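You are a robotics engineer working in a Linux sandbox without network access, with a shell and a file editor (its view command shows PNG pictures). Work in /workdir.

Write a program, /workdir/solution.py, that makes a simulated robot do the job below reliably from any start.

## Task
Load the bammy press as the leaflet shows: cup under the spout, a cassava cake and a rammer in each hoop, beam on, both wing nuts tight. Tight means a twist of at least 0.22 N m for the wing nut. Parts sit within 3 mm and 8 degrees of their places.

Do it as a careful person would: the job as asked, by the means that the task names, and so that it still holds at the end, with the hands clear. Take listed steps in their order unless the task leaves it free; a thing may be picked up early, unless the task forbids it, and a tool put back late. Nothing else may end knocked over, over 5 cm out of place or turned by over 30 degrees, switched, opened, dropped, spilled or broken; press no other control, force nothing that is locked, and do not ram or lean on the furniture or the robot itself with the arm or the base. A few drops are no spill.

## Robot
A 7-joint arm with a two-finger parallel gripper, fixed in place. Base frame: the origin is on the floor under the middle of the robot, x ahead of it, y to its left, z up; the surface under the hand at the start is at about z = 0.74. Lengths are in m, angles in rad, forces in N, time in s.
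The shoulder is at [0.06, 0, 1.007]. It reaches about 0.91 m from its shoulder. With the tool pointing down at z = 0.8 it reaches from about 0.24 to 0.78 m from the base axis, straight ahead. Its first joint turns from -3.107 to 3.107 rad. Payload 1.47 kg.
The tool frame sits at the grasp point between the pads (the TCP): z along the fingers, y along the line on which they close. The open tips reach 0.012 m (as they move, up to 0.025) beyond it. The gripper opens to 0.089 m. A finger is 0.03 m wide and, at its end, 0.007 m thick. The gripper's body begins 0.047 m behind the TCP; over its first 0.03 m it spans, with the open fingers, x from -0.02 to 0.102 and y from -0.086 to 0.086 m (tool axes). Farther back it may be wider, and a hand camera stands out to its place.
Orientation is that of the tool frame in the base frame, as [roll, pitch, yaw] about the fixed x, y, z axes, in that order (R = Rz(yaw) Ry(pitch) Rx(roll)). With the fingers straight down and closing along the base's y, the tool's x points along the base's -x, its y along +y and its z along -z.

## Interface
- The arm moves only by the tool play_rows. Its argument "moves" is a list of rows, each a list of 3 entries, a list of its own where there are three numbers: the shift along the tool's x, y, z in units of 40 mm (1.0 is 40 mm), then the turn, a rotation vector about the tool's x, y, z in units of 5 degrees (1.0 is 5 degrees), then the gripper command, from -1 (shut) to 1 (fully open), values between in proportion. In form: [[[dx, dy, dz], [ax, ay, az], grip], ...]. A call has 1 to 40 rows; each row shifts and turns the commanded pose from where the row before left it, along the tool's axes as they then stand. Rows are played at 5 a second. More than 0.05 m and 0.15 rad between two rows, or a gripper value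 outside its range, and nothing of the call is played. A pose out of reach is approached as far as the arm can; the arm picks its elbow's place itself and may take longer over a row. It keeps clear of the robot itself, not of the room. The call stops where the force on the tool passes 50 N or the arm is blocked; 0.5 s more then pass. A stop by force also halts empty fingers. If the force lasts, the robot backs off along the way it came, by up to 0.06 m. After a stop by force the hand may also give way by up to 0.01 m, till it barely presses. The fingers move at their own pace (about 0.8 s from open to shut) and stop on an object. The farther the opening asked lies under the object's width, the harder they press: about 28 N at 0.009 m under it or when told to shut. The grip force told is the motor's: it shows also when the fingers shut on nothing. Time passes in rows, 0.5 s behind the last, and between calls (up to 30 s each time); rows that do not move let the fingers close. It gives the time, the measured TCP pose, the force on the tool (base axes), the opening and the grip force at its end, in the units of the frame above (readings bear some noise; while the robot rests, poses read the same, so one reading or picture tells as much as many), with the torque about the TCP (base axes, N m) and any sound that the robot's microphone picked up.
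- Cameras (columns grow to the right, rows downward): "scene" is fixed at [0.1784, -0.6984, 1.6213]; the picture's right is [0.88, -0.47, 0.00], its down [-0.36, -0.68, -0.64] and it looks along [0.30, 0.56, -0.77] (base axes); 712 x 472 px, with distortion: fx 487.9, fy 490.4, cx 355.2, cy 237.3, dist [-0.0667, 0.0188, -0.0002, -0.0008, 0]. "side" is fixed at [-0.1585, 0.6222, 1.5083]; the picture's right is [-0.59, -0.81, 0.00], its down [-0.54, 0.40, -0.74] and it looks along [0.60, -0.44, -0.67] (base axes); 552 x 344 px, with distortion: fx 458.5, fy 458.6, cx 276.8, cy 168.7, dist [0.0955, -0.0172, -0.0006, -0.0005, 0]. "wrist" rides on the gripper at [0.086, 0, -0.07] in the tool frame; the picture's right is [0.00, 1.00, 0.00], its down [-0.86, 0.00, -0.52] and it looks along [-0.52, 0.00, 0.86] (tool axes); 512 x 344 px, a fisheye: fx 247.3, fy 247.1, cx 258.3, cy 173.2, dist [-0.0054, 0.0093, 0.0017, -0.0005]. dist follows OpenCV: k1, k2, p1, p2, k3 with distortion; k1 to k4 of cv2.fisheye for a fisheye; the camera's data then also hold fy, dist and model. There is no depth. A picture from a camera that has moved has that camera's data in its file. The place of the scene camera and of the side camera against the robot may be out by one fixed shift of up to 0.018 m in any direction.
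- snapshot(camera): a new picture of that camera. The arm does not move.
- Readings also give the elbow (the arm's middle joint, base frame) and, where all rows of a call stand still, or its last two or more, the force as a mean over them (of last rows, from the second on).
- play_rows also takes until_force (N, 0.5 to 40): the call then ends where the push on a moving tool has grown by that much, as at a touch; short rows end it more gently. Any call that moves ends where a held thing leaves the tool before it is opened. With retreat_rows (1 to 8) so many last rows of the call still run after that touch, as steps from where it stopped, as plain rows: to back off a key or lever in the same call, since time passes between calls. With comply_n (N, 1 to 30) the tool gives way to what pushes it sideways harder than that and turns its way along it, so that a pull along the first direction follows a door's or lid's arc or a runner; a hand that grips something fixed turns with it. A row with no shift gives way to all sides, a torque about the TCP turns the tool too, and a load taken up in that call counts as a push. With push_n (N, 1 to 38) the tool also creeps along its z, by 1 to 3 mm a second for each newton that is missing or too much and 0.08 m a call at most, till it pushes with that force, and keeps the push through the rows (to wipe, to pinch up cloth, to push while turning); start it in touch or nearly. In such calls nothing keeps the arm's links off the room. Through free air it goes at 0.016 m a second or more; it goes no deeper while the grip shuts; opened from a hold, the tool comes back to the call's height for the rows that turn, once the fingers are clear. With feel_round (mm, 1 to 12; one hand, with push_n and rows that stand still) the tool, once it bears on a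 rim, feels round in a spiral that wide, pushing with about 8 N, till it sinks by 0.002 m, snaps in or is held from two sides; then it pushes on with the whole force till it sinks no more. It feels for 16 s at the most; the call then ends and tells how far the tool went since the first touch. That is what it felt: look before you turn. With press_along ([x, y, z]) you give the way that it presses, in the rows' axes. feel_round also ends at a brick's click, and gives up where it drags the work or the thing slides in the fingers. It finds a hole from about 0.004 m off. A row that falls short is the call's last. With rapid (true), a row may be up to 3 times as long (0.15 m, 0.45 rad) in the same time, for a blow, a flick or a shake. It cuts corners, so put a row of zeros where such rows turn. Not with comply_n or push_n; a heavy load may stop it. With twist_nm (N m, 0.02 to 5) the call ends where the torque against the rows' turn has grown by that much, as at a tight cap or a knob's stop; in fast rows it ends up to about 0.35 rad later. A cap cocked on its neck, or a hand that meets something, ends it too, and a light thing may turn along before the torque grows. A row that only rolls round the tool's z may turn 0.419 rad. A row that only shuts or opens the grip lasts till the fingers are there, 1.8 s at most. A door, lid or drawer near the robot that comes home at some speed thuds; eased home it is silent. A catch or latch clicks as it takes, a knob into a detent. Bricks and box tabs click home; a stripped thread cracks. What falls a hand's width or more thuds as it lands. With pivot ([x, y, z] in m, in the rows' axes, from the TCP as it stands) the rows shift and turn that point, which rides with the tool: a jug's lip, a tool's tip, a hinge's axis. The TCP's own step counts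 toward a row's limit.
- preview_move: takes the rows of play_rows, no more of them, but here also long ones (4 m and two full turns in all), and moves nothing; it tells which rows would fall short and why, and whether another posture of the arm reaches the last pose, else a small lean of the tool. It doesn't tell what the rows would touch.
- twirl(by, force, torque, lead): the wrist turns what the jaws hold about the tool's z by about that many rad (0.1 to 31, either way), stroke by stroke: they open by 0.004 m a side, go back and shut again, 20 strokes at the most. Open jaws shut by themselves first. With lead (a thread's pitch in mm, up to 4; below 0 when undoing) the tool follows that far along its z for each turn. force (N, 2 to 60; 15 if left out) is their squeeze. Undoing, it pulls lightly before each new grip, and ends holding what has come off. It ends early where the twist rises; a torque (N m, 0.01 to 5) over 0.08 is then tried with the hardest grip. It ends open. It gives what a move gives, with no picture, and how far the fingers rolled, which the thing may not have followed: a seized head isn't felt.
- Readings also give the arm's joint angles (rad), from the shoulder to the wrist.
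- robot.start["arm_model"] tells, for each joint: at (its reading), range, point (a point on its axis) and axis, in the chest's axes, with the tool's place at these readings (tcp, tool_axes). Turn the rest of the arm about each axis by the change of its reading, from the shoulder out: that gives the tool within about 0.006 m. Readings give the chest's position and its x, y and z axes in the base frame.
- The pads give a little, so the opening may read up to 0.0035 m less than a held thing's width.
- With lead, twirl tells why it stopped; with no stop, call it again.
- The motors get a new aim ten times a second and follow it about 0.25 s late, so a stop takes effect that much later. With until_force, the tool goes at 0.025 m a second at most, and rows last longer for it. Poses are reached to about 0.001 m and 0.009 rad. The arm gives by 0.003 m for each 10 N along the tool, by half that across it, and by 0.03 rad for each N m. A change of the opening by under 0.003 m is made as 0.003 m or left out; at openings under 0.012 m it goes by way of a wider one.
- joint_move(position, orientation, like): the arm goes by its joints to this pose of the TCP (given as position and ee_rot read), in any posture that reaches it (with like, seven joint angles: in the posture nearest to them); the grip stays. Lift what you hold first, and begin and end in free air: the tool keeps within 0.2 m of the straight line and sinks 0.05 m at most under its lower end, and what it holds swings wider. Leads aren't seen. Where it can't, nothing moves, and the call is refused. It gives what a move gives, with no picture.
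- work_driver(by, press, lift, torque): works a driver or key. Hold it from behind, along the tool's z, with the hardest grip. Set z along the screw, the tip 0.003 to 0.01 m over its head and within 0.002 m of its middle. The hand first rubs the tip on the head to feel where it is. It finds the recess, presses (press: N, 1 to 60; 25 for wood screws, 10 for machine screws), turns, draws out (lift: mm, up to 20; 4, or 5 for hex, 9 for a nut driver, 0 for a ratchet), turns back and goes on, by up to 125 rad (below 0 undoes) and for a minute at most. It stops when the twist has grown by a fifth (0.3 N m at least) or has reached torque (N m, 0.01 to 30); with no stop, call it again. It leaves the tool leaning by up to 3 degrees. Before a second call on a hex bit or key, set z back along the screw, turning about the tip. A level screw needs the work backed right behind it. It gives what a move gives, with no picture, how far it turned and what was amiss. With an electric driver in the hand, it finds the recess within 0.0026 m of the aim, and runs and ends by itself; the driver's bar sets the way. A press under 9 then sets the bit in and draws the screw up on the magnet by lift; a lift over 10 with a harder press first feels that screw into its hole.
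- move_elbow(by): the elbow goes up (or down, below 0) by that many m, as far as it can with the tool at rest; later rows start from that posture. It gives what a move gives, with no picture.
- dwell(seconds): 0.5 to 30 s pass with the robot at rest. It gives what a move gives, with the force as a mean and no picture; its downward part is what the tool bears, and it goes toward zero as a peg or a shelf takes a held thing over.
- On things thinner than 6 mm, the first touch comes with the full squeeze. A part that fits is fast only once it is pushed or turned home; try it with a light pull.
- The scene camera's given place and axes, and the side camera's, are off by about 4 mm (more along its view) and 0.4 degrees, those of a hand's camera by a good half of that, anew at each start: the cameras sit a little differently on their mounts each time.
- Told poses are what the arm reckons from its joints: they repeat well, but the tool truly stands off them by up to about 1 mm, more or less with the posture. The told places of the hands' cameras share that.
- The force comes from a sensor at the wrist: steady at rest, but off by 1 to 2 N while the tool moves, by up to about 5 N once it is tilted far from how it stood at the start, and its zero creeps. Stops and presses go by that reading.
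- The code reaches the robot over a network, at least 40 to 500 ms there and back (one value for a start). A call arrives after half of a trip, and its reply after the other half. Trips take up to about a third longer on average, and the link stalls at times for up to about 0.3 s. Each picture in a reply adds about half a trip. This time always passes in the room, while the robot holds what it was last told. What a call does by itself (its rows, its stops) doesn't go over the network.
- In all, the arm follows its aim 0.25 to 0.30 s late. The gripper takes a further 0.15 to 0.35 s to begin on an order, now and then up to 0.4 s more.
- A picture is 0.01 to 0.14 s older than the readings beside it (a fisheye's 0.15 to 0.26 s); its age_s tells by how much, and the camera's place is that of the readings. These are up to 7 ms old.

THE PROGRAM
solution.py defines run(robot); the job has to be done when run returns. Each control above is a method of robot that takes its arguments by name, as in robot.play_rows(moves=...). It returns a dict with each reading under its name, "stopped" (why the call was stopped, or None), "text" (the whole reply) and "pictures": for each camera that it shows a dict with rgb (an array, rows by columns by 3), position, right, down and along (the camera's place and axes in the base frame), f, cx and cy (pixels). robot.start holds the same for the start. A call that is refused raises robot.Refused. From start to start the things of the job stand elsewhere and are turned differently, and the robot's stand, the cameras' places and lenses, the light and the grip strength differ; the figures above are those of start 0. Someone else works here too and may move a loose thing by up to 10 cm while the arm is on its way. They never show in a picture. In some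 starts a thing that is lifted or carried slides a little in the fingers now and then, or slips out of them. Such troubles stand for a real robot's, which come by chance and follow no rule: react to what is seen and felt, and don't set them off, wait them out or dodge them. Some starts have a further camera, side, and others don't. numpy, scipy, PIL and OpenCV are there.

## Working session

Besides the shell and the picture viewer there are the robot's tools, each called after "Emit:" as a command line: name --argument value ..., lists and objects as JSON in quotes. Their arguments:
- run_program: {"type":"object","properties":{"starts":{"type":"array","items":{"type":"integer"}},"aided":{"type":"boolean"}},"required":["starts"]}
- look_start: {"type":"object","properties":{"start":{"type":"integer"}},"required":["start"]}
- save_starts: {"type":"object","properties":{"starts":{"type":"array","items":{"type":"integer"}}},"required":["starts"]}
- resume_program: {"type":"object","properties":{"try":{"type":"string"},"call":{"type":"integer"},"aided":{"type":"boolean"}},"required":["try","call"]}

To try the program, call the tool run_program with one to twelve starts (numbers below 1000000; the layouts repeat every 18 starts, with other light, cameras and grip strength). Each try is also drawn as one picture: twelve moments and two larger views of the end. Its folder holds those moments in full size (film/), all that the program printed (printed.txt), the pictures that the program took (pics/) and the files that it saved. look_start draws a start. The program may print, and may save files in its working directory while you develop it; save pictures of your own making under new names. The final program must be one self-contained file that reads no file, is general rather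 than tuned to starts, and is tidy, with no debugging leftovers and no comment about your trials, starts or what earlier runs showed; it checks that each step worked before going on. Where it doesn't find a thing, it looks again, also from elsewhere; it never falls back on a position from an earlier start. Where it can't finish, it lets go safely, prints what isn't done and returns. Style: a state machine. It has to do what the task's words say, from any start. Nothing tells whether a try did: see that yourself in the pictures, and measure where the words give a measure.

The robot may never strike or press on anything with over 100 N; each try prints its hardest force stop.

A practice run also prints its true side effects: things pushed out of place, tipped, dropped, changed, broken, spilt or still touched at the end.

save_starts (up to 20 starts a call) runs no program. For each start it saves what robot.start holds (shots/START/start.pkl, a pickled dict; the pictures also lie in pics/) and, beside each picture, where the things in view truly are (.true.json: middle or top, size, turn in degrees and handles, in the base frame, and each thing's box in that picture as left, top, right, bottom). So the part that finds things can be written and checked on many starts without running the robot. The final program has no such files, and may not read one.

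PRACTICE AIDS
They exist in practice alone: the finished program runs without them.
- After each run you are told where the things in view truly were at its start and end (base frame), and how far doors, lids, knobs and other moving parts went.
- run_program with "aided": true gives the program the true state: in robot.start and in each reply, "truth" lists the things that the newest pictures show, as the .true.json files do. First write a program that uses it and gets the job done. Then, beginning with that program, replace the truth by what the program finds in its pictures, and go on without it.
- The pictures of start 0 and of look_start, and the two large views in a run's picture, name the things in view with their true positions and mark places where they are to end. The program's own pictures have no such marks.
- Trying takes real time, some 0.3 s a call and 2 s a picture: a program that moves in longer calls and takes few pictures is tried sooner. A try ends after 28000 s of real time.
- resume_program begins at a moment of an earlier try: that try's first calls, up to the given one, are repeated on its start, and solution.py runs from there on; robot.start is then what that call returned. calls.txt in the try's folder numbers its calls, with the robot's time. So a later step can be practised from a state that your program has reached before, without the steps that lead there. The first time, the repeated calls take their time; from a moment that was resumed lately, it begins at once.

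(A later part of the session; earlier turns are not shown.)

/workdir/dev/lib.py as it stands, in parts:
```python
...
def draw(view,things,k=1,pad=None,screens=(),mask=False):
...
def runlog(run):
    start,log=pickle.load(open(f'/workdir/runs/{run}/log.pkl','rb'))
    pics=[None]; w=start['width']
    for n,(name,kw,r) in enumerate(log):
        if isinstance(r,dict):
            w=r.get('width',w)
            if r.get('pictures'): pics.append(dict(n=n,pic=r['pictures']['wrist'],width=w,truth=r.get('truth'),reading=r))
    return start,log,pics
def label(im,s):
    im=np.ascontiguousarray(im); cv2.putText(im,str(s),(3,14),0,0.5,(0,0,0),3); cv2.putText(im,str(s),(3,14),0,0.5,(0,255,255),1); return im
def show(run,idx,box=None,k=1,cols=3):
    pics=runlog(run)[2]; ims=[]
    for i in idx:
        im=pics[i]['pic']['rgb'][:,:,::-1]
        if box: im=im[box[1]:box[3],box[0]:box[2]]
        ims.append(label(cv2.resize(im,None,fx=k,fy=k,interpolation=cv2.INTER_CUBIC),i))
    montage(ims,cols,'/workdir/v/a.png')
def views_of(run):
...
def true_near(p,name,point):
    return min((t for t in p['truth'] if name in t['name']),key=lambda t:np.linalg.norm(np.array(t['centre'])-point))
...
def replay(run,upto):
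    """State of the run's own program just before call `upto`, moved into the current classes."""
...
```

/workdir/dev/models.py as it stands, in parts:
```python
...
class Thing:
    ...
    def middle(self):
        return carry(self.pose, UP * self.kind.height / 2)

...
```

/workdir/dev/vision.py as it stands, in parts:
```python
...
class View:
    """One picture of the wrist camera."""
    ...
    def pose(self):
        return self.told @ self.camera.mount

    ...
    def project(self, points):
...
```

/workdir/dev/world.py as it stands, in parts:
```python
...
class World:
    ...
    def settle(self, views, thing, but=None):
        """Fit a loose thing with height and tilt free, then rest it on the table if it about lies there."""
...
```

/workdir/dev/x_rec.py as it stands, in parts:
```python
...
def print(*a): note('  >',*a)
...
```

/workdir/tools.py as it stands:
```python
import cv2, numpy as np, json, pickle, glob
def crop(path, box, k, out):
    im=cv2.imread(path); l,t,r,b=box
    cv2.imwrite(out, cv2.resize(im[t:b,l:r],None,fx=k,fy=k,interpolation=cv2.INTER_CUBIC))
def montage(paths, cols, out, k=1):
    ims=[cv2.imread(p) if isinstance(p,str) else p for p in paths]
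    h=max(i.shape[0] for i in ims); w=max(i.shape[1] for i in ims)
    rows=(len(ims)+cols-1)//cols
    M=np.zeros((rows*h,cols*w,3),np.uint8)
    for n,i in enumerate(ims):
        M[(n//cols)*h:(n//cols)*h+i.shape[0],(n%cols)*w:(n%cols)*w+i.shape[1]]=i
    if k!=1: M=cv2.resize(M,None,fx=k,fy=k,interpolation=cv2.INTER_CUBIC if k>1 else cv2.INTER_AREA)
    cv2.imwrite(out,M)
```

Emit:
run_program --starts '[0,4,5,6,7,8,9,10,11,12,13,14]' --aided true

```text
start 0: the program ran to its end; ended at 1421 s after 724 calls; force stops 0; side effects: none; picture: runs/019_start0/film.png
truly, at the start (base frame, m): enamel drip cup middle [0.65, -0.112, 0.76], turned -14.0 degrees; drain board middle [0.375, 0.154, 0.749], turned 83.0 degrees; press beam middle [0.342, -0.28, 0.75], turned -85.0 degrees; steel hoop middle [0.635, 0.082, 0.758], turned 93.0 degrees; cassava cake middle [0.355, 0.454, 0.75], turned 116.0 degrees; wooden rammer middle [0.314, -0.038, 0.758], turned -180.0 degrees; steel hoop middle [0.471, 0.543, 0.758], turned 100.0 degrees; cassava cake middle [0.651, 0.33, 0.75], turned 82.0 degrees; wooden rammer middle [0.648, -0.427, 0.758], turned 45.0 degrees; steel hoop middle [0.51, 0.219, 0.758], turned -159.0 degrees; cassava cake middle [0.546, 0.388, 0.754], turned 27.0 degrees; wooden rammer middle [0.552, -0.496, 0.758], turned 163.0 degrees; wing nut middle [0.438, -0.374, 0.749], turned 147.0 degrees; wing nut middle [0.569, -0.335, 0.749], turned 147.0 degrees
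truly, at the end (base frame, m): enamel drip cup middle [0.482, 0.0, 0.772], turned 16.0 degrees; drain board middle [0.53, 0.0, 0.807], turned -90.0 degrees; press beam middle [0.342, -0.28, 0.75], turned -85.0 degrees; steel hoop middle [0.545, -0.001, 0.83], turned 107.0 degrees; cassava cake middle [0.546, 0.07, 0.842], turned 101.0 degrees; wooden rammer middle [0.314, -0.038, 0.758], turned -180.0 degrees; steel hoop middle [0.544, -0.07, 0.83], turned 152.0 degrees; cassava cake middle [0.546, -0.001, 0.822], turned 57.0 degrees; wooden rammer middle [0.648, -0.427, 0.758], turned 45.0 degrees; steel hoop middle [0.546, 0.07, 0.83], turned 51.0 degrees; cassava cake middle [0.546, 0.07, 0.822], turned 33.0 degrees; wooden rammer middle [0.552, -0.496, 0.758], turned 163.0 degrees; wing nut middle [0.438, -0.374, 0.749], turned 147.0 degrees; wing nut middle [0.569, -0.335, 0.749], turned 147.0 degrees; leaflet middle [0.796, 0.038, 0.873], turned -89.0 degrees
['  > not done: cake, cake, rammer, rammer, rammer, beam, wing nut, wing nut']

start 4: the program ran to its end; ended at 1488 s after 751 calls; force stops 0; side effects: none; picture: runs/019_start4/film.png
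truly, at the start (base frame, m): enamel drip cup middle [0.521, -0.333, 0.76], turned 115.0 degrees; drain board middle [0.269, 0.115, 0.749], turned -114.0 degrees; press beam middle [0.319, -0.248, 0.75], turned 113.0 degrees; steel hoop middle [0.265, 0.346, 0.758], turned -109.0 degrees; cassava cake middle [0.428, 0.324, 0.752], turned 148.0 degrees; wooden rammer middle [0.414, -0.515, 0.758], turned 78.0 degrees; steel hoop middle [0.593, 0.099, 0.758], turned 32.0 degrees; cassava cake middle [0.441, 0.207, 0.75], turned 171.0 degrees; wooden rammer middle [0.653, -0.409, 0.758], turned -104.0 degrees; steel hoop middle [0.528, 0.214, 0.758], turned 69.0 degrees; cassava cake middle [0.658, 0.289, 0.75], turned -139.0 degrees; wooden rammer middle [0.617, -0.282, 0.758], turned 93.0 degrees; wing nut middle [0.622, -0.133, 0.749], turned 57.0 degrees; wing nut middle [0.542, -0.441, 0.749], turned 81.0 degrees
truly, at the end (base frame, m): enamel drip cup middle [0.432, -0.05, 0.772], turned 146.0 degrees; drain board middle [0.481, -0.051, 0.807], turned -90.0 degrees; press beam middle [0.495, -0.05, 0.879], turned 90.0 degrees; steel hoop middle [0.496, -0.121, 0.83], turned -109.0 degrees; cassava cake middle [0.496, -0.12, 0.822], turned 78.0 degrees; wooden rammer middle [0.496, -0.121, 0.85], turned 107.0 degrees; steel hoop middle [0.496, -0.051, 0.83], turned 32.0 degrees; cassava cake middle [0.496, -0.05, 0.822], turned 150.0 degrees; wooden rammer middle [0.497, 0.02, 0.85], turned -45.0 degrees; steel hoop middle [0.497, 0.02, 0.83], turned 98.0 degrees; cassava cake middle [0.497, 0.021, 0.822], turned -139.0 degrees; wooden rammer middle [0.496, -0.05, 0.85], turned 124.0 degrees; wing nut middle [0.487, -0.328, 0.749], turned -19.0 degrees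; wing nut middle [0.542, -0.441, 0.749], turned 81.0 degrees; leaflet middle [0.769, -0.124, 0.873], turned -89.0 degrees
['  > not done: wing nut, wing nut']

start 5: the program ran to its end; ended at 1156 s after 665 calls; force stops 0; side effects: none; picture: runs/019_start5/film.png
truly, at the start (base frame, m): enamel drip cup middle [0.384, -0.036, 0.76], turned 17.0 degrees; drain board middle [0.326, 0.179, 0.749], turned -111.0 degrees; press beam middle [0.305, -0.187, 0.75], turned -95.0 degrees; steel hoop middle [0.706, 0.306, 0.758], turned 79.0 degrees; cassava cake middle [0.355, 0.427, 0.75], turned 2.0 degrees; wooden rammer middle [0.523, -0.265, 0.758], turned 57.0 degrees; steel hoop middle [0.489, 0.29, 0.758], turned -27.0 degrees; cassava cake middle [0.421, 0.515, 0.75], turned 177.0 degrees; wooden rammer middle [0.488, -0.473, 0.758], turned -82.0 degrees; steel hoop middle [0.322, 0.518, 0.758], turned 35.0 degrees; cassava cake middle [0.622, 0.223, 0.75], turned 14.0 degrees; wooden rammer middle [0.713, -0.337, 0.758], turned 148.0 degrees; wing nut middle [0.624, 0.058, 0.749], turned 1.0 degrees; wing nut middle [0.523, -0.357, 0.749], turned -41.0 degrees
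truly, at the end (base frame, m): enamel drip cup middle [0.48, 0.0, 0.772], turned 18.0 degrees; drain board middle [0.53, 0.0, 0.807], turned -90.0 degrees; press beam middle [0.545, 0.0, 0.879], turned -90.0 degrees; steel hoop middle [0.545, 0.071, 0.83], turned 4.0 degrees; cassava cake middle [0.545, 0.071, 0.822], turned -11.0 degrees; wooden rammer middle [0.547, 0.001, 0.85], turned 86.0 degrees; steel hoop middle [0.546, 0.0, 0.83], turned -56.0 degrees; cassava cake middle [0.545, -0.068, 0.822], turned 73.0 degrees; wooden rammer middle [0.546, -0.07, 0.85], turned -66.0 degrees; steel hoop middle [0.546, -0.07, 0.83], turned 34.0 degrees; cassava cake middle [0.546, 0.0, 0.822], turned -3.0 degrees; wooden rammer middle [0.546, 0.072, 0.85], turned -107.0 degrees; wing nut middle [0.624, 0.058, 0.749], turned 1.0 degrees; wing nut middle [0.523, -0.357, 0.749], turned -41.0 degrees
['  > not done: wing nut, wing nut']

start 6: the program ran to its end; ended at 1359 s after 735 calls; force stops 0; side effects: none; picture: runs/019_start6/film.png
truly, at the start (base frame, m): enamel drip cup middle [0.619, -0.106, 0.76], turned -55.0 degrees; drain board middle [0.26, 0.008, 0.749], turned -93.0 degrees; press beam middle [0.267, -0.411, 0.75], turned 106.0 degrees; steel hoop middle [0.608, 0.164, 0.758], turned -152.0 degrees; cassava cake middle [0.29, 0.31, 0.75], turned -118.0 degrees; wooden rammer middle [0.624, -0.442, 0.758], turned -93.0 degrees; steel hoop middle [0.422, 0.079, 0.758], turned 162.0 degrees; cassava cake middle [0.712, 0.261, 0.75], turned 126.0 degrees; wooden rammer middle [0.653, -0.643, 0.758], turned -133.0 degrees; steel hoop middle [0.571, 0.07, 0.758], turned 81.0 degrees; cassava cake middle [0.436, 0.387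, 0.75], turned -112.0 degrees; wooden rammer middle [0.495, -0.609, 0.758], turned -88.0 degrees; wing nut middle [0.469, -0.5, 0.749], turned -32.0 degrees; wing nut middle [0.535, -0.457, 0.749], turned -127.0 degrees
truly, at the end (base frame, m): enamel drip cup middle [0.431, -0.15, 0.772], turned -40.0 degrees; drain board middle [0.481, -0.15, 0.807], turned -90.0 degrees; press beam middle [0.496, -0.15, 0.879], turned 90.0 degrees; steel hoop middle [0.497, -0.221, 0.83], turned 133.0 degrees; cassava cake middle [0.496, -0.081, 0.822], turned 142.0 degrees; wooden rammer middle [0.496, -0.15, 0.85], turned -64.0 degrees; steel hoop middle [0.496, -0.081, 0.83], turned 101.0 degrees; cassava cake middle [0.496, -0.149, 0.822], turned 94.0 degrees; wooden rammer middle [0.497, -0.222, 0.85], turned -122.0 degrees; steel hoop middle [0.496, -0.15, 0.83], turned 51.0 degrees; cassava cake middle [0.496, -0.22, 0.822], turned 173.0 degrees; wooden rammer middle [0.496, -0.081, 0.85], turned -63.0 degrees; wing nut middle [0.495, -0.275, 0.9], turned -175.0 degrees; wing nut middle [0.495, -0.025, 0.9], turned -139.0 degrees
['  > the press is loaded']

start 7: the program ran to its end; ended at 2259 s after 1058 calls; force stops 0; side effects: none; picture: runs/019_start7/film.png
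truly, at the start (base frame, m): enamel drip cup middle [0.35, -0.263, 0.76], turned -1.0 degrees; drain board middle [0.287, 0.11, 0.749], turned -96.0 degrees; press beam middle [0.289, -0.295, 0.75], turned -91.0 degrees; steel hoop middle [0.58, 0.011, 0.758], turned -59.0 degrees; cassava cake middle [0.681, 0.184, 0.75], turned 100.0 degrees; wooden rammer middle [0.227, -0.332, 0.758], turned -111.0 degrees; steel hoop middle [0.288, 0.337, 0.758], turned -149.0 degrees; cassava cake middle [0.543, 0.263, 0.752], turned -14.0 degrees; wooden rammer middle [0.664, -0.43, 0.758], turned 55.0 degrees; steel hoop middle [0.527, 0.432, 0.758], turned -109.0 degrees; cassava cake middle [0.741, 0.27, 0.75], turned 144.0 degrees; wooden rammer middle [0.398, -0.48, 0.758], turned -136.0 degrees; wing nut middle [0.495, -0.379, 0.749], turned 67.0 degrees; wing nut middle [0.596, -0.154, 0.749], turned 111.0 degrees; green cutting mat middle [0.46, 0.31, 0.742], turned -90.0 degrees
truly, at the end (base frame, m): enamel drip cup middle [0.431, -0.1, 0.772], turned 14.0 degrees; drain board middle [0.481, -0.1, 0.807], turned -90.0 degrees; press beam middle [0.495, -0.1, 0.879], turned -90.0 degrees; steel hoop middle [0.496, -0.101, 0.83], turned -59.0 degrees; cassava cake middle [0.496, -0.1, 0.822], turned 67.0 degrees; wooden rammer middle [0.497, -0.101, 0.85], turned -66.0 degrees; steel hoop middle [0.496, -0.03, 0.83], turned 90.0 degrees; cassava cake middle [0.497, -0.031, 0.822], turned -82.0 degrees; wooden rammer middle [0.496, -0.031, 0.85], turned 55.0 degrees; steel hoop middle [0.495, -0.171, 0.83], turned -94.0 degrees; cassava cake middle [0.495, -0.17, 0.822], turned 73.0 degrees; wooden rammer middle [0.496, -0.171, 0.85], turned -106.0 degrees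; wing nut middle [0.495, 0.025, 0.9], turned -140.0 degrees; wing nut middle [0.623, 0.213, 0.749], turned 35.0 degrees; leaflet middle [0.745, -0.122, 0.873], turned -85.0 degrees
['  > not done: wing nut']

start 8: the program ran to its end; ended at 1415 s after 699 calls; force stops 0; side effects: none; picture: runs/019_start8/film.png
truly, at the start (base frame, m): enamel drip cup middle [0.292, 0.297, 0.76], turned 126.0 degrees; drain board middle [0.091, 0.432, 0.749], turned -42.0 degrees; press beam middle [0.535, -0.006, 0.75], turned 137.0 degrees; steel hoop middle [0.292, 0.609, 0.758], turned 17.0 degrees; cassava cake middle [0.366, 0.641, 0.75], turned 63.0 degrees; wooden rammer middle [0.832, 0.227, 0.758], turned -25.0 degrees; steel hoop middle [0.245, 0.536, 0.758], turned -170.0 degrees; cassava cake middle [-0.03, 0.645, 0.75], turned 138.0 degrees; wooden rammer middle [0.429, 0.225, 0.758], turned 164.0 degrees; steel hoop middle [0.232, 0.804, 0.758], turned -39.0 degrees; cassava cake middle [0.141, 0.816, 0.75], turned -112.0 degrees; wooden rammer middle [0.733, 0.267, 0.758], turned -43.0 degrees; wing nut middle [0.61, 0.187, 0.749], turned 24.0 degrees; wing nut middle [0.693, 0.02, 0.749], turned -13.0 degrees
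truly, at the end (base frame, m): enamel drip cup middle [0.41, 0.341, 0.772], turned 124.0 degrees; drain board middle [0.446, 0.374, 0.807], turned -45.0 degrees; press beam middle [0.456, 0.386, 0.879], turned 135.0 degrees; steel hoop middle [0.407, 0.434, 0.83], turned -73.0 degrees; cassava cake middle [0.458, 0.385, 0.822], turned 51.0 degrees; wooden rammer middle [0.507, 0.335, 0.85], turned -25.0 degrees; steel hoop middle [0.457, 0.385, 0.83], turned 145.0 degrees; cassava cake middle [0.506, 0.334, 0.822], turned 34.0 degrees; wooden rammer middle [0.457, 0.385, 0.85], turned 179.0 degrees; steel hoop middle [0.506, 0.335, 0.83], turned -130.0 degrees; cassava cake middle [0.408, 0.434, 0.822], turned -108.0 degrees; wooden rammer middle [0.408, 0.434, 0.85], turned 2.0 degrees; wing nut middle [0.368, 0.474, 0.904], turned 38.0 degrees; wing nut middle [0.544, 0.297, 0.9], turned -131.0 degrees
['  > the press is loaded']

start 9: the program ran to its end; ended at 1361 s after 716 calls; force stops 0; side effects: none; picture: runs/019_start9/film.png
truly, at the start (base frame, m): enamel drip cup middle [0.228, -0.349, 0.76], turned 6.0 degrees; drain board middle [0.25, 0.311, 0.749], turned 93.0 degrees; press beam middle [0.291, -0.177, 0.75], turned -90.0 degrees; steel hoop middle [0.311, 0.109, 0.758], turned -154.0 degrees; cassava cake middle [0.638, 0.435, 0.75], turned -105.0 degrees; wooden rammer middle [0.495, -0.385, 0.758], turned 47.0 degrees; steel hoop middle [0.621, 0.105, 0.758], turned 3.0 degrees; cassava cake middle [0.586, 0.186, 0.75], turned -11.0 degrees; wooden rammer middle [0.353, -0.307, 0.758], turned -150.0 degrees; steel hoop middle [0.4, 0.297, 0.758], turned -82.0 degrees; cassava cake middle [0.491, 0.312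, 0.75], turned -133.0 degrees; wooden rammer middle [0.374, -0.233, 0.758], turned 44.0 degrees; wing nut middle [0.684, -0.316, 0.749], turned 106.0 degrees; wing nut middle [0.452, -0.276, 0.749], turned -28.0 degrees; green cutting mat middle [0.46, 0.41, 0.742], turned -90.0 degrees
truly, at the end (base frame, m): enamel drip cup middle [0.431, 0.0, 0.772], turned 36.0 degrees; drain board middle [0.48, 0.0, 0.807], turned -90.0 degrees; press beam middle [0.291, -0.177, 0.75], turned -90.0 degrees; steel hoop middle [0.496, 0.069, 0.83], turned 115.0 degrees; cassava cake middle [0.496, 0.0, 0.859], turned -129.0 degrees; wooden rammer middle [0.495, -0.385, 0.758], turned 47.0 degrees; steel hoop middle [0.496, 0.0, 0.83], turned 35.0 degrees; cassava cake middle [0.495, 0.0, 0.821], turned 11.0 degrees; wooden rammer middle [0.353, -0.307, 0.758], turned -150.0 degrees; steel hoop middle [0.494, -0.07, 0.83], turned -66.0 degrees; cassava cake middle [0.497, -0.001, 0.839], turned -164.0 degrees; wooden rammer middle [0.374, -0.233, 0.758], turned 44.0 degrees; wing nut middle [0.684, -0.316, 0.749], turned 106.0 degrees; wing nut middle [0.452, -0.276, 0.749], turned -28.0 degrees; leaflet middle [0.778, -0.04, 0.873], turned -87.0 degrees
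['  > not done: cake, cake, cake, rammer, rammer, rammer, beam, wing nut, wing nut']

start 10: the program ran to its end; ended at 1592 s after 862 calls; force stops 0; side effects: none; picture: runs/019_start10/film.png
truly, at the start (base frame, m): enamel drip cup middle [0.284, -0.614, 0.76], turned 172.0 degrees; drain board middle [0.357, -0.121, 0.749], turned -135.0 degrees; press beam middle [0.07, -0.579, 0.75], turned -118.0 degrees; steel hoop middle [0.64, -0.312, 0.758], turned -110.0 degrees; cassava cake middle [0.754, -0.312, 0.75], turned 46.0 degrees; wooden rammer middle [0.099, -0.383, 0.758], turned -3.0 degrees; steel hoop middle [0.516, 0.073, 0.758], turned -158.0 degrees; cassava cake middle [0.745, -0.226, 0.75], turned 57.0 degrees; wooden rammer middle [0.176, -0.275, 0.758], turned 53.0 degrees; steel hoop middle [0.549, -0.243, 0.758], turned 98.0 degrees; cassava cake middle [0.591, 0.109, 0.75], turned 52.0 degrees; wooden rammer middle [0.016, -0.412, 0.758], turned 105.0 degrees; wing nut middle [0.28, -0.706, 0.749], turned 126.0 degrees; wing nut middle [0.242, -0.752, 0.749], turned -66.0 degrees; leaflet middle [0.601, -0.579, 0.873], turned -132.0 degrees
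truly, at the end (base frame, m): enamel drip cup middle [0.34, -0.34, 0.772], turned -157.0 degrees; drain board middle [0.374, -0.376, 0.807], turned -135.0 degrees; press beam middle [0.385, -0.386, 0.881], turned 45.0 degrees; steel hoop middle [0.433, -0.337, 0.83], turned 176.0 degrees; cassava cake middle [0.385, -0.387, 0.822], turned 38.0 degrees; wooden rammer middle [0.433, -0.337, 0.85], turned 72.0 degrees; steel hoop middle [0.336, -0.436, 0.83], turned 82.0 degrees; cassava cake middle [0.433, -0.337, 0.822], turned 70.0 degrees; wooden rammer middle [0.384, -0.387, 0.85], turned 69.0 degrees; steel hoop middle [0.384, -0.387, 0.83], turned 9.0 degrees; cassava cake middle [0.336, -0.436, 0.822], turned -38.0 degrees; wooden rammer middle [0.335, -0.435, 0.85], turned 121.0 degrees; wing nut middle [0.474, -0.297, 0.901], turned -5.0 degrees; wing nut middle [0.231, -0.751, 0.748], turned -76.0 degrees; leaflet middle [0.601, -0.579, 0.873], turned -132.0 degrees
['  > not done: wing nut']

start 11: the program ran to its end; ended at 953 s after 486 calls; force stops 1, the hardest at 50 N; side effects: none; picture: runs/019_start11/film.png
truly, at the start (base frame, m): enamel drip cup middle [0.67, -0.164, 0.76], turned -136.0 degrees; drain board middle [0.359, 0.138, 0.749], turned 88.0 degrees; press beam middle [0.355, -0.395, 0.75], turned 94.0 degrees; steel hoop middle [0.49, 0.162, 0.758], turned -8.0 degrees; cassava cake middle [0.529, 0.487, 0.75], turned -144.0 degrees; wooden rammer middle [0.367, -0.118, 0.758], turned -45.0 degrees; steel hoop middle [0.346, 0.439, 0.758], turned 123.0 degrees; cassava cake middle [0.671, 0.203, 0.75], turned -31.0 degrees; wooden rammer middle [0.624, -0.518, 0.758], turned -84.0 degrees; steel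 hoop middle [0.655, 0.284, 0.758], turned 115.0 degrees; cassava cake middle [0.487, 0.232, 0.75], turned 92.0 degrees; wooden rammer middle [0.636, -0.315, 0.758], turned 8.0 degrees; wing nut middle [0.726, -0.367, 0.749], turned -60.0 degrees; wing nut middle [0.479, -0.313, 0.749], turned 47.0 degrees
truly, at the end (base frame, m): enamel drip cup middle [0.481, -0.05, 0.772], turned -121.0 degrees; drain board middle [0.531, -0.05, 0.871], turned -90.0 degrees; press beam middle [0.355, -0.395, 0.75], turned 94.0 degrees; steel hoop middle [0.49, 0.162, 0.758], turned -8.0 degrees; cassava cake middle [0.529, 0.487, 0.75], turned -144.0 degrees; wooden rammer middle [0.367, -0.118, 0.758], turned -45.0 degrees; steel hoop middle [0.346, 0.439, 0.758], turned 123.0 degrees; cassava cake middle [0.671, 0.203, 0.75], turned -31.0 degrees; wooden rammer middle [0.624, -0.518, 0.758], turned -84.0 degrees; steel hoop middle [0.655, 0.284, 0.758], turned 115.0 degrees; cassava cake middle [0.487, 0.232, 0.75], turned 92.0 degrees; wooden rammer middle [0.636, -0.315, 0.758], turned 8.0 degrees; wing nut middle [0.726, -0.367, 0.749], turned -60.0 degrees; wing nut middle [0.479, -0.313, 0.749], turned 47.0 degrees
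['  > not done: drain board, hoop, hoop, hoop, cake, cake, cake, rammer, rammer, rammer, beam, wing nut, wing nut']

start 12: the program ran to its end; ended at 1768 s after 781 calls; force stops 0; side effects: none; picture: runs/019_start12/film.png
truly, at the start (base frame, m): enamel drip cup middle [0.015, -0.687, 0.76], turned -25.0 degrees; drain board middle [0.418, -0.115, 0.749], turned 28.0 degrees; press beam middle [0.091, -0.444, 0.75], turned -135.0 degrees; steel hoop middle [0.568, -0.451, 0.758], turned -178.0 degrees; cassava cake middle [0.637, -0.272, 0.75], turned -64.0 degrees; wooden rammer middle [0.132, -0.51, 0.758], turned -71.0 degrees; steel hoop middle [0.424, -0.563, 0.758], turned 176.0 degrees; cassava cake middle [0.546, -0.308, 0.75], turned -122.0 degrees; wooden rammer middle [0.186, -0.43, 0.758], turned 141.0 degrees; steel hoop middle [0.611, -0.017, 0.758], turned 22.0 degrees; cassava cake middle [0.785, -0.169, 0.753], turned 101.0 degrees; wooden rammer middle [0.315, -0.692, 0.758], turned -115.0 degrees; wing nut middle [0.084, -0.639, 0.749], turned -94.0 degrees; wing nut middle [0.142, -0.735, 0.749], turned -5.0 degrees
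truly, at the end (base frame, m): enamel drip cup middle [0.34, -0.412, 0.772], turned 27.0 degrees; drain board middle [0.376, -0.446, 0.807], turned -135.0 degrees; press beam middle [0.091, -0.444, 0.75], turned -135.0 degrees; steel hoop middle [0.436, -0.408, 0.83], turned 152.0 degrees; cassava cake middle [0.385, -0.459, 0.841], turned -97.0 degrees; wooden rammer middle [0.132, -0.51, 0.758], turned -71.0 degrees; steel hoop middle [0.386, -0.458, 0.83], turned 163.0 degrees; cassava cake middle [0.386, -0.456, 0.822], turned 162.0 degrees; wooden rammer middle [0.186, -0.43, 0.758], turned 141.0 degrees; steel hoop middle [0.336, -0.506, 0.83], turned -83.0 degrees; cassava cake middle [0.387, -0.458, 0.86], turned 38.0 degrees; wooden rammer middle [0.315, -0.692, 0.758], turned -115.0 degrees; wing nut middle [0.084, -0.639, 0.749], turned -94.0 degrees; wing nut middle [0.142, -0.735, 0.749], turned -5.0 degrees; leaflet middle [0.561, -0.676, 0.873], turned -133.0 degrees
['  > not done: cake, cake, cake, rammer, rammer, rammer, beam, wing nut, wing nut']

start 13: the program ran to its end; ended at 1402 s after 736 calls; force stops 0; side effects: none; picture: runs/019_start13/film.png
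truly, at the start (base frame, m): enamel drip cup middle [0.453, 0.204, 0.76], turned -52.0 degrees; drain board middle [0.263, 0.325, 0.749], turned -39.0 degrees; press beam middle [0.47, 0.039, 0.75], turned 122.0 degrees; steel hoop middle [0.301, 0.449, 0.758], turned -28.0 degrees; cassava cake middle [0.269, 0.176, 0.75], turned 43.0 degrees; wooden rammer middle [0.695, 0.305, 0.758], turned 29.0 degrees; steel hoop middle [0.229, 0.691, 0.758], turned 42.0 degrees; cassava cake middle [0.141, 0.649, 0.75], turned -30.0 degrees; wooden rammer middle [0.735, 0.178, 0.758], turned -117.0 degrees; steel hoop middle [0.411, 0.539, 0.758], turned 174.0 degrees; cassava cake middle [0.18, 0.54, 0.752], turned 54.0 degrees; wooden rammer middle [0.867, -0.038, 0.758], turned 169.0 degrees; wing nut middle [0.581, 0.067, 0.749], turned -42.0 degrees; wing nut middle [0.763, 0.249, 0.749], turned 131.0 degrees; green cutting mat middle [0.284, 0.597, 0.742], turned -63.0 degrees
truly, at the end (base frame, m): enamel drip cup middle [0.482, 0.27, 0.772], turned -52.0 degrees; drain board middle [0.517, 0.304, 0.807], turned -45.0 degrees; press beam middle [0.527, 0.316, 0.879], turned 135.0 degrees; steel hoop middle [0.478, 0.364, 0.83], turned -97.0 degrees; cassava cake middle [0.527, 0.315, 0.822], turned 25.0 degrees; wooden rammer middle [0.527, 0.314, 0.85], turned 44.0 degrees; steel hoop middle [0.577, 0.265, 0.83], turned -48.0 degrees; cassava cake middle [0.577, 0.265, 0.822], turned -106.0 degrees; wooden rammer middle [0.478, 0.365, 0.85], turned -118.0 degrees; steel hoop middle [0.527, 0.315, 0.83], turned 144.0 degrees; cassava cake middle [0.479, 0.365, 0.822], turned -31.0 degrees; wooden rammer middle [0.577, 0.265, 0.85], turned -176.0 degrees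; wing nut middle [0.581, 0.067, 0.749], turned -42.0 degrees; wing nut middle [0.707, 0.005, 0.749], turned 137.0 degrees; leaflet middle [0.674, 0.554, 0.873], turned -45.0 degrees
['  > not done: wing nut, wing nut']

start 14: the program ran to its end; ended at 1376 s after 809 calls; force stops 0; side effects: none; picture: runs/019_start14/film.png
truly, at the start (base frame, m): enamel drip cup middle [0.547, -0.538, 0.76], turned -33.0 degrees; drain board middle [0.339, 0.0, 0.749], turned 97.0 degrees; press beam middle [0.31, -0.343, 0.75], turned -95.0 degrees; steel hoop middle [0.618, 0.113, 0.758], turned -113.0 degrees; cassava cake middle [0.654, 0.015, 0.75], turned -114.0 degrees; wooden rammer middle [0.486, -0.654, 0.758], turned 86.0 degrees; steel hoop middle [0.638, -0.23, 0.758], turned -3.0 degrees; cassava cake middle [0.706, 0.212, 0.75], turned -94.0 degrees; wooden rammer middle [0.394, -0.209, 0.758], turned 43.0 degrees; steel hoop middle [0.637, -0.106, 0.758], turned 176.0 degrees; cassava cake middle [0.54, 0.07, 0.75], turned 159.0 degrees; wooden rammer middle [0.425, -0.502, 0.758], turned 118.0 degrees; wing nut middle [0.495, -0.372, 0.749], turned 171.0 degrees; wing nut middle [0.649, -0.413, 0.749], turned 30.0 degrees
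truly, at the end (base frame, m): enamel drip cup middle [0.482, -0.15, 0.772], turned 13.0 degrees; drain board middle [0.53, -0.149, 0.807], turned -90.0 degrees; press beam middle [0.545, -0.15, 0.879], turned -90.0 degrees; steel hoop middle [0.545, -0.22, 0.83], turned 172.0 degrees; cassava cake middle [0.546, -0.15, 0.822], turned -130.0 degrees; wooden rammer middle [0.546, -0.22, 0.85], turned 123.0 degrees; steel hoop middle [0.546, -0.08, 0.83], turned -49.0 degrees; cassava cake middle [0.546, -0.219, 0.822], turned -151.0 degrees; wooden rammer middle [0.546, -0.149, 0.85], turned 43.0 degrees; steel hoop middle [0.546, -0.149, 0.83], turned 176.0 degrees; cassava cake middle [0.545, -0.08, 0.822], turned 104.0 degrees; wooden rammer middle [0.546, -0.08, 0.85], turned 148.0 degrees; wing nut middle [0.468, -0.402, 0.749], turned 134.0 degrees; wing nut middle [0.368, -0.436, 0.749], turned -62.0 degrees; leaflet middle [0.832, -0.097, 0.873], turned -91.0 degrees
['  > not done: wing nut, wing nut']
```

```bash
cd /workdir; cat > dev/tr.sh <<'E'
# tr.sh RUN [from-call] [lines] : the trace from a call on, without the routine lines
awk -v f=${2:-0} '/^[0-9]/{n=$1} n>=f' /workdir/runs/$1/trace.txt | grep -v '  > .* in place\|^  > [a-z_]*: ' | sed 's/  */ /g; s/\[ /[/g; s/ 0s / /; s/true-est/t/; s/hold moved/hm/; s/until_force/uf/; s/ M \[.*//' | cut -c1-150 | head -n ${3:-40}
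E
cat > dev/odd.sh <<'E'
# odd.sh RUN... : the unusual lines
for r in "$@"; do echo "== $r"; grep -a '!!\|->SEARCH\|->SURVEY\|not in its\|insert->SET\|MAKE_ROOM\|thread->[BS]\|Trace\|heard' /workdir/runs/$r/trace.txt | grep -v 'recover->' | sed 's/  */ /g; s/\[ /[/g; s/true-est/t/' | cut -c1-120 | head -n ${N:-7}; done
E
sh dev/odd.sh 019_start0 019_start4 019_start5 019_start6 019_start7 019_start8 019_start9 019_start10 019_start11 019_start12 019_start13 019_start14
```

```text
== 019_start0
 ! {'heard': 'thud'}
172 p41 bring !! stopped in row 22: the held thing left the tool; the commanded pose is now the measured one
256 p58 insert !! the cake is not in the hand as it should be
 > the cake is not in its place
289 p63 verify->SEARCH 0s 
294 p66 search->SURVEY 2s cake [545. 70.4 821.2] tilt 0 sc 0.00 | t [-0.2 0.2 0.3] tilt 0
359 p81 level !! the cake does not lie flat
== 019_start4
408 p85 approach->SEARCH 0s wing nut [514.3 -326.1 748.7] tilt 90 sc 0.36 | t [0.3 -0. -0.2] tilt 90 style (-20, 0) cost
445 p93 take !! the fingers missed the wing nut
459 p95 take !! the fingers missed the wing nut
508 p108 take !! the fingers missed the wing nut
541 p113 take !! the fingers missed the wing nut
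589 p126 take !! the fingers missed the wing nut
603 p128 take !! the fingers missed the wing nut
== 019_start5
223 p52 insert !! the cake is not in the hand as it should be
413 p87 approach->SEARCH 1s wing nut [625.2 58.8 748.9] tilt 90 sc 0.50 | t [-0.3 -0.2 -0.4] tilt 90 style (-10, 3) cost
429 p92 approach->SEARCH 0s wing nut [625.1 58.3 748.9] tilt 90 sc 0.46 | t [-0.3 0.3 -0.4] tilt 90 style (-10, 3) cost 
445 p97 approach->SEARCH 0s wing nut [624.9 58.8 748.9] tilt 90 sc 0.48 | t [-0.1 -0.2 -0.3] tilt 90 style (-10, 3) cost
460 p102 approach->SEARCH 0s wing nut [625.2 58.6 748.9] tilt 90 sc 0.41 | t [-0.3 -0.1 -0.3] tilt 90 style (-10, 3) cos
476 p107 approach->SEARCH 0s wing nut [625. 58.5 748.9] tilt 90 sc 0.43 | t [-0.1 0. -0.4] tilt 90 style (-10, 3) cost 3
491 p112 approach->SEARCH 0s wing nut [625. 58.5 748.9] tilt 90 sc 0.47 | t [-0.1 -0.1 -0.4] tilt 90 style (-10, 3) cost
== 019_start6
228 p52 insert !! the cake is not in the hand as it should be
251 p56 insert !! the cake is not in the hand as it should be
274 p60 insert !! the cake is not in the hand as it should be
== 019_start7
60 p20 approach->SEARCH 1s cup [348.2 -262.9 759.3] tilt 0 sc 0.85 | t [7.4 29.8 0.1] tilt 0 style (0, 0) cost 0.1 direc
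419 p88 take !! the fingers missed the wing nut
433 p90 take !! the fingers missed the wing nut
609 p111 take !! the fingers missed the wing nut
642 p116 take !! the fingers missed the wing nut
691 p129 take !! the fingers missed the wing nut
705 p131 take !! the fingers missed the wing nut
== 019_start8
285 p63 insert !! the cake is not in the hand as it should be
309 p67 insert !! the cake is not in the hand as it should be
== 019_start9
 > the cake is not in its place
209 p48 verify->SEARCH 0s 
213 p51 search->SURVEY 3s cake [496.5 0.6 821.2] tilt 0 sc 0.00 | t [0.3 0.3 0.4] tilt 0
278 p66 level !! the cake does not lie flat
308 p67 locate->SEARCH 0s cake [496.4 0.8 848.8] tilt 0 sc 0.00 | t [-0.5 -0.8 -7.3] tilt 0
312 p70 search->SURVEY 4s cake [496.4 0.8 848.8] tilt 0 sc 0.00 | t [-0.5 -0.8 -7.3] tilt 0
382 p86 level !! the cake does not lie flat
== 019_start10
225 p52 insert !! the cake is not in the hand as it should be
248 p56 insert !! the cake is not in the hand as it should be
271 p60 insert !! the cake is not in the hand as it should be
322 p69 insert !! the cake is not in the hand as it should be
613 p104 take !! the fingers missed the wing nut
620 p105 locate->SEARCH 0s wing nut [242. -751.1 750.5] tilt 90 sc 0.00 | t [-10.7 1.4 -2.9] tilt 124
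633 p109 locate->SEARCH 0s wing nut [231.1 -750.3 746.5] tilt 98 sc 0.25 | t [0.2 0.5 1.1] tilt 124
== 019_start11
98 p27 insert !! stopped in row 5: the force on the tool passed its limit at 50 N (the readings are from after the stop)
105 p27 set_aside !! stopped in row 4: the held thing left the tool; the commanded pose is now the measured one
109 p30 search->SURVEY 1s drain board [561.2 -43.4 938.3] tilt 1 sc 0.00 | t [-15.5 -5.3 -68.1] tilt 7
153 p41 choose->SURVEY 0s 
186 p52 choose->SURVEY 0s 
219 p63 choose->SURVEY 0s 
252 p74 choose->SURVEY 0s 
== 019_start12
124 p32 bring !! stopped in row 6: the held thing left the tool; the commanded pose is now the measured one
231 p56 insert !! the cake is not in the hand as it should be
246 p59 search->SURVEY 4s cake [386.1 -457.5 869. ] tilt 0 sc 0.00 | t [-0.7 0. -47.5] tilt 0
314 p74 level !! the cake does not lie flat
410 p91 level !! the cake does not lie flat
447 p92 level !! the cake does not lie flat
514 p103 choose->SURVEY 0s 
== 019_start13
140 p36 take !! stopped in row 4: the held thing left the tool; the commanded pose is now the measured one
283 p63 insert !! the cake is not in the hand as it should be
298 p66 take !! the cake is not in the hand as it should be
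487 p100 take !! the fingers missed the wing nut
501 p102 take !! stopped in row 4: the held thing left the tool; the commanded pose is now the measured one
583 p116 take !! the fingers missed the wing nut
627 p123 locate->SEARCH 0s wing nut [708.2 7.5 749.8] tilt 90 sc 0.00 | t [-0.8 -1.6 -1.1] tilt 90
== 019_start14
216 p50 take !! the fingers missed the cake
224 p51 locate->SEARCH 0s cake [541.9 69.3 748.5] tilt 0 sc 0.00 | t [80.8 18.5 1. ] tilt 0
253 p58 insert !! the cake is not in the hand as it should be
305 p67 insert !! the cake is not in the hand as it should be
486 p100 take !! the fingers missed the wing nut
575 p114 take !! the fingers missed the wing nut
718 p142 take !! the fingers missed the wing nut
```

```bash
cd /workdir; sh dev/tr.sh 019_start4 425 9; sh dev/tr.sh 019_start7 410 14;  sh dev/tr.sh 019_start10 605 4; cd dev; cat > x_t.py <<'E'
from lib import *
for run,a,b in (('019_start4',445,451),('019_start7',419,425),('019_start10',613,618),('019_start14',486,491),('019_start13',487,492)):
    start,log,pics=runlog(run)
    for n in range(a,b):
        name,kw,r=log[n]
        if 'position' not in r: continue
        c=sorted([t for t in r.get('truth') or [] if 'nut' in t['name']],key=lambda t:np.linalg.norm(np.array(t['centre'])-r['position']))[:1]
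        print(run[4:],n,len(kw.get('moves',[])),r['position'],np.round(r['ee_rot'],2),r['width'],r['finger_force'],(r.get('stopped') or '')[:20],[(t['centre'],t['yaw'],t['tilt']) for t in c])
E
python3 x_t.py
```

```text
427 p91 take->SET_ASIDE w 0.0228 f 27.9
434 p91 set_aside->LOCATE 
438 p92 locate->APPROACH wing nut [519.8 -327.2 748.7] tilt 90 sc 0.38 | t [-0.2 0.1 -0.1] tilt 90
442 p93 approach->TAKE wing nut [519.5 -327.2 748.7] tilt 90 sc 0.34 | t [0.1 0.1 -0.1] tilt 90 style (0, 0) cost 0.4 direct False
445 p93 take !! the fingers missed the wing nut
449 p93 recover->LOCATE 
452 p94 locate->APPROACH wing nut [526.5 -334.5 748.7] tilt 90 sc 0.36 | t [0.1 0.5 -0.1] tilt 90
456 p95 approach->TAKE wing nut [526.3 -334.5 748.7] tilt 90 sc 0.25 | t [0.3 0.5 -0.1] tilt 90 style (-10, 0) cost 1.1 direct False
459 p95 take !! the fingers missed the wing nut
411 p87 locate->APPROACH wing nut [593.3 200.6 748.6] tilt 90 sc 0.44 | t [-0.7 0.7 -0.2] tilt 90
416 p88 approach->TAKE wing nut [592.8 200.3 748.6] tilt 90 sc 0.41 | t [-0.1 1. -0.2] tilt 90 style (0, 0) cost 0.4 direct False
419 p88 take !! the fingers missed the wing nut
423 p88 recover->LOCATE 
426 p89 locate->APPROACH wing nut [601. 204.3 748.6] tilt 90 sc 0.46 | t [-0.4 1. -0.2] tilt 90
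430 p90 approach->TAKE wing nut [600.5 204.1 748.6] tilt 90 sc 0.42 | t [0.2 1.2 -0.2] tilt 90 style (0, 0) cost 0.4 direct False
433 p90 take !! the fingers missed the wing nut
437 p90 recover->SURVEY 
440 p101 survey->TAKE_STOCK 1s 
474 p101 take_stock->CHOOSE 15s nut:0.42/90 nut:0.33/90
474 p102 locate->APPROACH wing nut [494. -378.7 748.6] tilt 90 sc 0.33 | t [-0.5 -0.1 -0.2] tilt 90
478 p103 approach->TAKE 1s wing nut [494.1 -378.6 748.6] tilt 90 sc 0.59 | t [-0.6 -0.2 -0.2] tilt 90 style (-20, 0) cost 1.7 direct False
 p104 hm [1.2 0.2 -0.6] mm [-0. -0. 0.] deg e0.57 90 sc 0.38 | t [-1.5 0.8 -0.6] tilt 90
481 p104 take->SET_ASIDE w 0.046 f 27.8
606 p103 locate->APPROACH 1s wing nut [241.9 -750.5 748.7] tilt 90 sc 0.35 | t [0.3 -0.3 -0.1] tilt 90
610 p104 approach->TAKE wing nut [241.8 -750.6 748.7] tilt 90 sc 0.36 | t [0.5 -0.1 -0.1] tilt 90 style (20, 3) cost 4.7 direct False
613 p104 take !! the fingers missed the wing nut
617 p104 recover->LOCATE 
start4 445 1 [0.5179, -0.335, 0.8139] [ 3.08  0.18 -2.17] 0.06 0.0  [([0.521, -0.328, 0.749], -35.0, 90)]
start4 446 5 [0.5191, -0.3331, 0.8131] [ 3.05  0.   -2.17] 0.06 0.2  [([0.521, -0.328, 0.749], -35.0, 90)]
start4 447 12 [0.5199, -0.333, 0.7677] [ 3.04  0.   -2.17] 0.06 0.0  [([0.521, -0.328, 0.749], -35.0, 90)]
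start4 448 1 [0.5218, -0.3351, 0.775] [ 3.05  0.   -2.17] 0.0308 26.9  [([0.529, -0.333, 0.751], -32.0, 89)]
start4 449 0 [0.522, -0.3352, 0.775] [ 3.06  0.   -2.17] 0.0308 26.9  [([0.529, -0.333, 0.751], -32.0, 89)]
start4 450 1 [0.522, -0.3353, 0.7742] [ 3.06  0.   -2.17] 0.0623 0.1  [([0.528, -0.335, 0.749], -28.0, 90)]
start7 419 1 [0.598, 0.1929, 0.8129] [ 3.11  0.17 -1.18] 0.0597 0.1  [([0.594, 0.201, 0.749], 22.0, 90)]
start7 420 5 [0.597, 0.1958, 0.8124] [ 3.05 -0.   -1.19] 0.0597 0.1  [([0.594, 0.201, 0.749], 22.0, 90)]
start7 421 12 [0.5974, 0.1962, 0.7678] [ 3.05 -0.   -1.19] 0.0597 0.2  [([0.594, 0.201, 0.749], 22.0, 90)]
start7 422 1 [0.5997, 0.1967, 0.7739] [ 3.06  0.   -1.18] 0.0312 26.5  [([0.602, 0.205, 0.749], 23.0, 89)]
start7 423 0 [0.5997, 0.1967, 0.7739] [ 3.06  0.   -1.18] 0.0312 27.5  [([0.602, 0.205, 0.749], 23.0, 89)]
start7 424 1 [0.5995, 0.1965, 0.7741] [ 3.06  0.   -1.18] 0.0619 0.0  [([0.602, 0.205, 0.749], 24.0, 90)]
start10 613 1 [0.2393, -0.7466, 0.815] [ 3.14 -0.35 -1.16] 0.0364 0.1  [([0.242, -0.752, 0.749], -66.0, 90)]
start10 614 1 [0.2394, -0.7466, 0.815] [ 3.14 -0.35 -1.16] 0.0364 0.1  [([0.242, -0.752, 0.749], -66.0, 90)]
start10 615 12 [0.239, -0.7461, 0.7699] [ 3.14 -0.35 -1.16] 0.0364 0.0  [([0.242, -0.752, 0.749], -66.0, 90)]
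start10 616 1 [0.2393, -0.7466, 0.7717] [-3.14 -0.35 -1.16] 0.0156 27.6  [([0.236, -0.752, 0.749], -78.0, 93)]
start10 617 0 [0.2393, -0.7465, 0.7717] [-3.14 -0.35 -1.16] 0.0156 28.2  [([0.236, -0.752, 0.749], -78.0, 93)]
start14 486 1 [0.372, -0.4577, 0.8125] [-3.11  0.17 -0.98] 0.0598 0.2  [([0.369, -0.45, 0.749], 34.0, 90)]
start14 487 5 [0.3702, -0.4552, 0.8125] [-3.06  0.   -0.99] 0.0598 0.1  [([0.369, -0.45, 0.749], 34.0, 90)]
start14 488 12 [0.3705, -0.455, 0.7675] [-3.06  0.   -0.99] 0.0598 0.0  [([0.369, -0.45, 0.749], 34.0, 90)]
start14 489 1 [0.3736, -0.4568, 0.7738] [-3.06 -0.   -0.99] 0.0311 27.3  [([0.366, -0.454, 0.749], 29.0, 89)]
start14 490 0 [0.3736, -0.4568, 0.7738] [-3.06 -0.   -0.99] 0.0311 28.1  [([0.366, -0.454, 0.749], 29.0, 89)]
start13 487 1 [0.7156, 0.0283, 0.8135] [-3.12  0.18  0.04] 0.0596 0.0  [([0.707, 0.028, 0.749], 92.0, 90)]
start13 488 3 [0.7156, 0.0268, 0.8149] [-3.06  0.18  0.05] 0.0596 0.1  [([0.707, 0.028, 0.749], 92.0, 90)]
start13 489 12 [0.715, 0.0273, 0.7698] [-3.06  0.18  0.05] 0.0596 0.1  [([0.707, 0.028, 0.749], 92.0, 90)]
start13 490 1 [0.7171, 0.0283, 0.775] [-3.05  0.17  0.05] 0.0308 27.7  [([0.708, 0.023, 0.751], 90.0, 90)]
start13 491 0 [0.7171, 0.0283, 0.775] [-3.05  0.17  0.05] 0.0308 27.4  [([0.708, 0.023, 0.751], 90.0, 90)]
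```

```bash
cd /workdir/dev; cat > x_t.py <<'E'
from lib import *
ims=[]
for run,n,idx in (('019_start5',413,(86,87)),('019_start4',408,(84,85)),('019_start4',445,(92,93)),('019_start7',419,(87,88)),('019_start14',486,(99,100))):
    job,log,pics=replay(run,n)
    for i in idx:
        v=View(pics[i]['pic'],pics[i]['width'],job.rig.camera)
        f=job.world.settle([v],job.thing); t=true_near(pics[i],'nut',job.thing.middle)
        print(run,i,'sc %.2f e %.2f roll %.0f'%(f.score,f.edges,np.degrees(job.thing.pose[2,0])),t['foot_top_z'],t['tilt'])
        c=v.project(job.thing.middle[None])[0].astype(int); im=draw(v,[job.thing],3,None,mask=True); c=np.maximum(c*3-150,0)
        ims.append(label(im[c[1]:c[1]+300,c[0]:c[0]+300],i))
montage(ims,5,'/workdir/v/a.png')
E
python3 x_t.py
```

```text
019_start5 86 sc 0.50 e 0.75 roll -0 [0.74, 0.759] 90
019_start5 87 sc 0.00 e 0.58 roll -0 [0.74, 0.759] 90
019_start4 84 sc 0.37 e 0.63 roll -0 [0.733, 0.765] 90
019_start4 85 sc 0.19 e 0.35 roll -0 [0.733, 0.765] 90
019_start4 92 sc 0.40 e 0.49 roll -6 [0.733, 0.765] 90
019_start4 93 sc 0.44 e 0.61 roll -6 [0.733, 0.765] 90
019_start7 87 sc 0.40 e 0.58 roll -5 [0.733, 0.765] 90
019_start7 88 sc 0.50 e 0.60 roll -5 [0.733, 0.765] 90
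019_start14 99 sc 0.31 e 0.67 roll 5 [0.733, 0.765] 90
019_start14 100 sc 0.43 e 0.49 roll 5 [0.733, 0.765] 90
```

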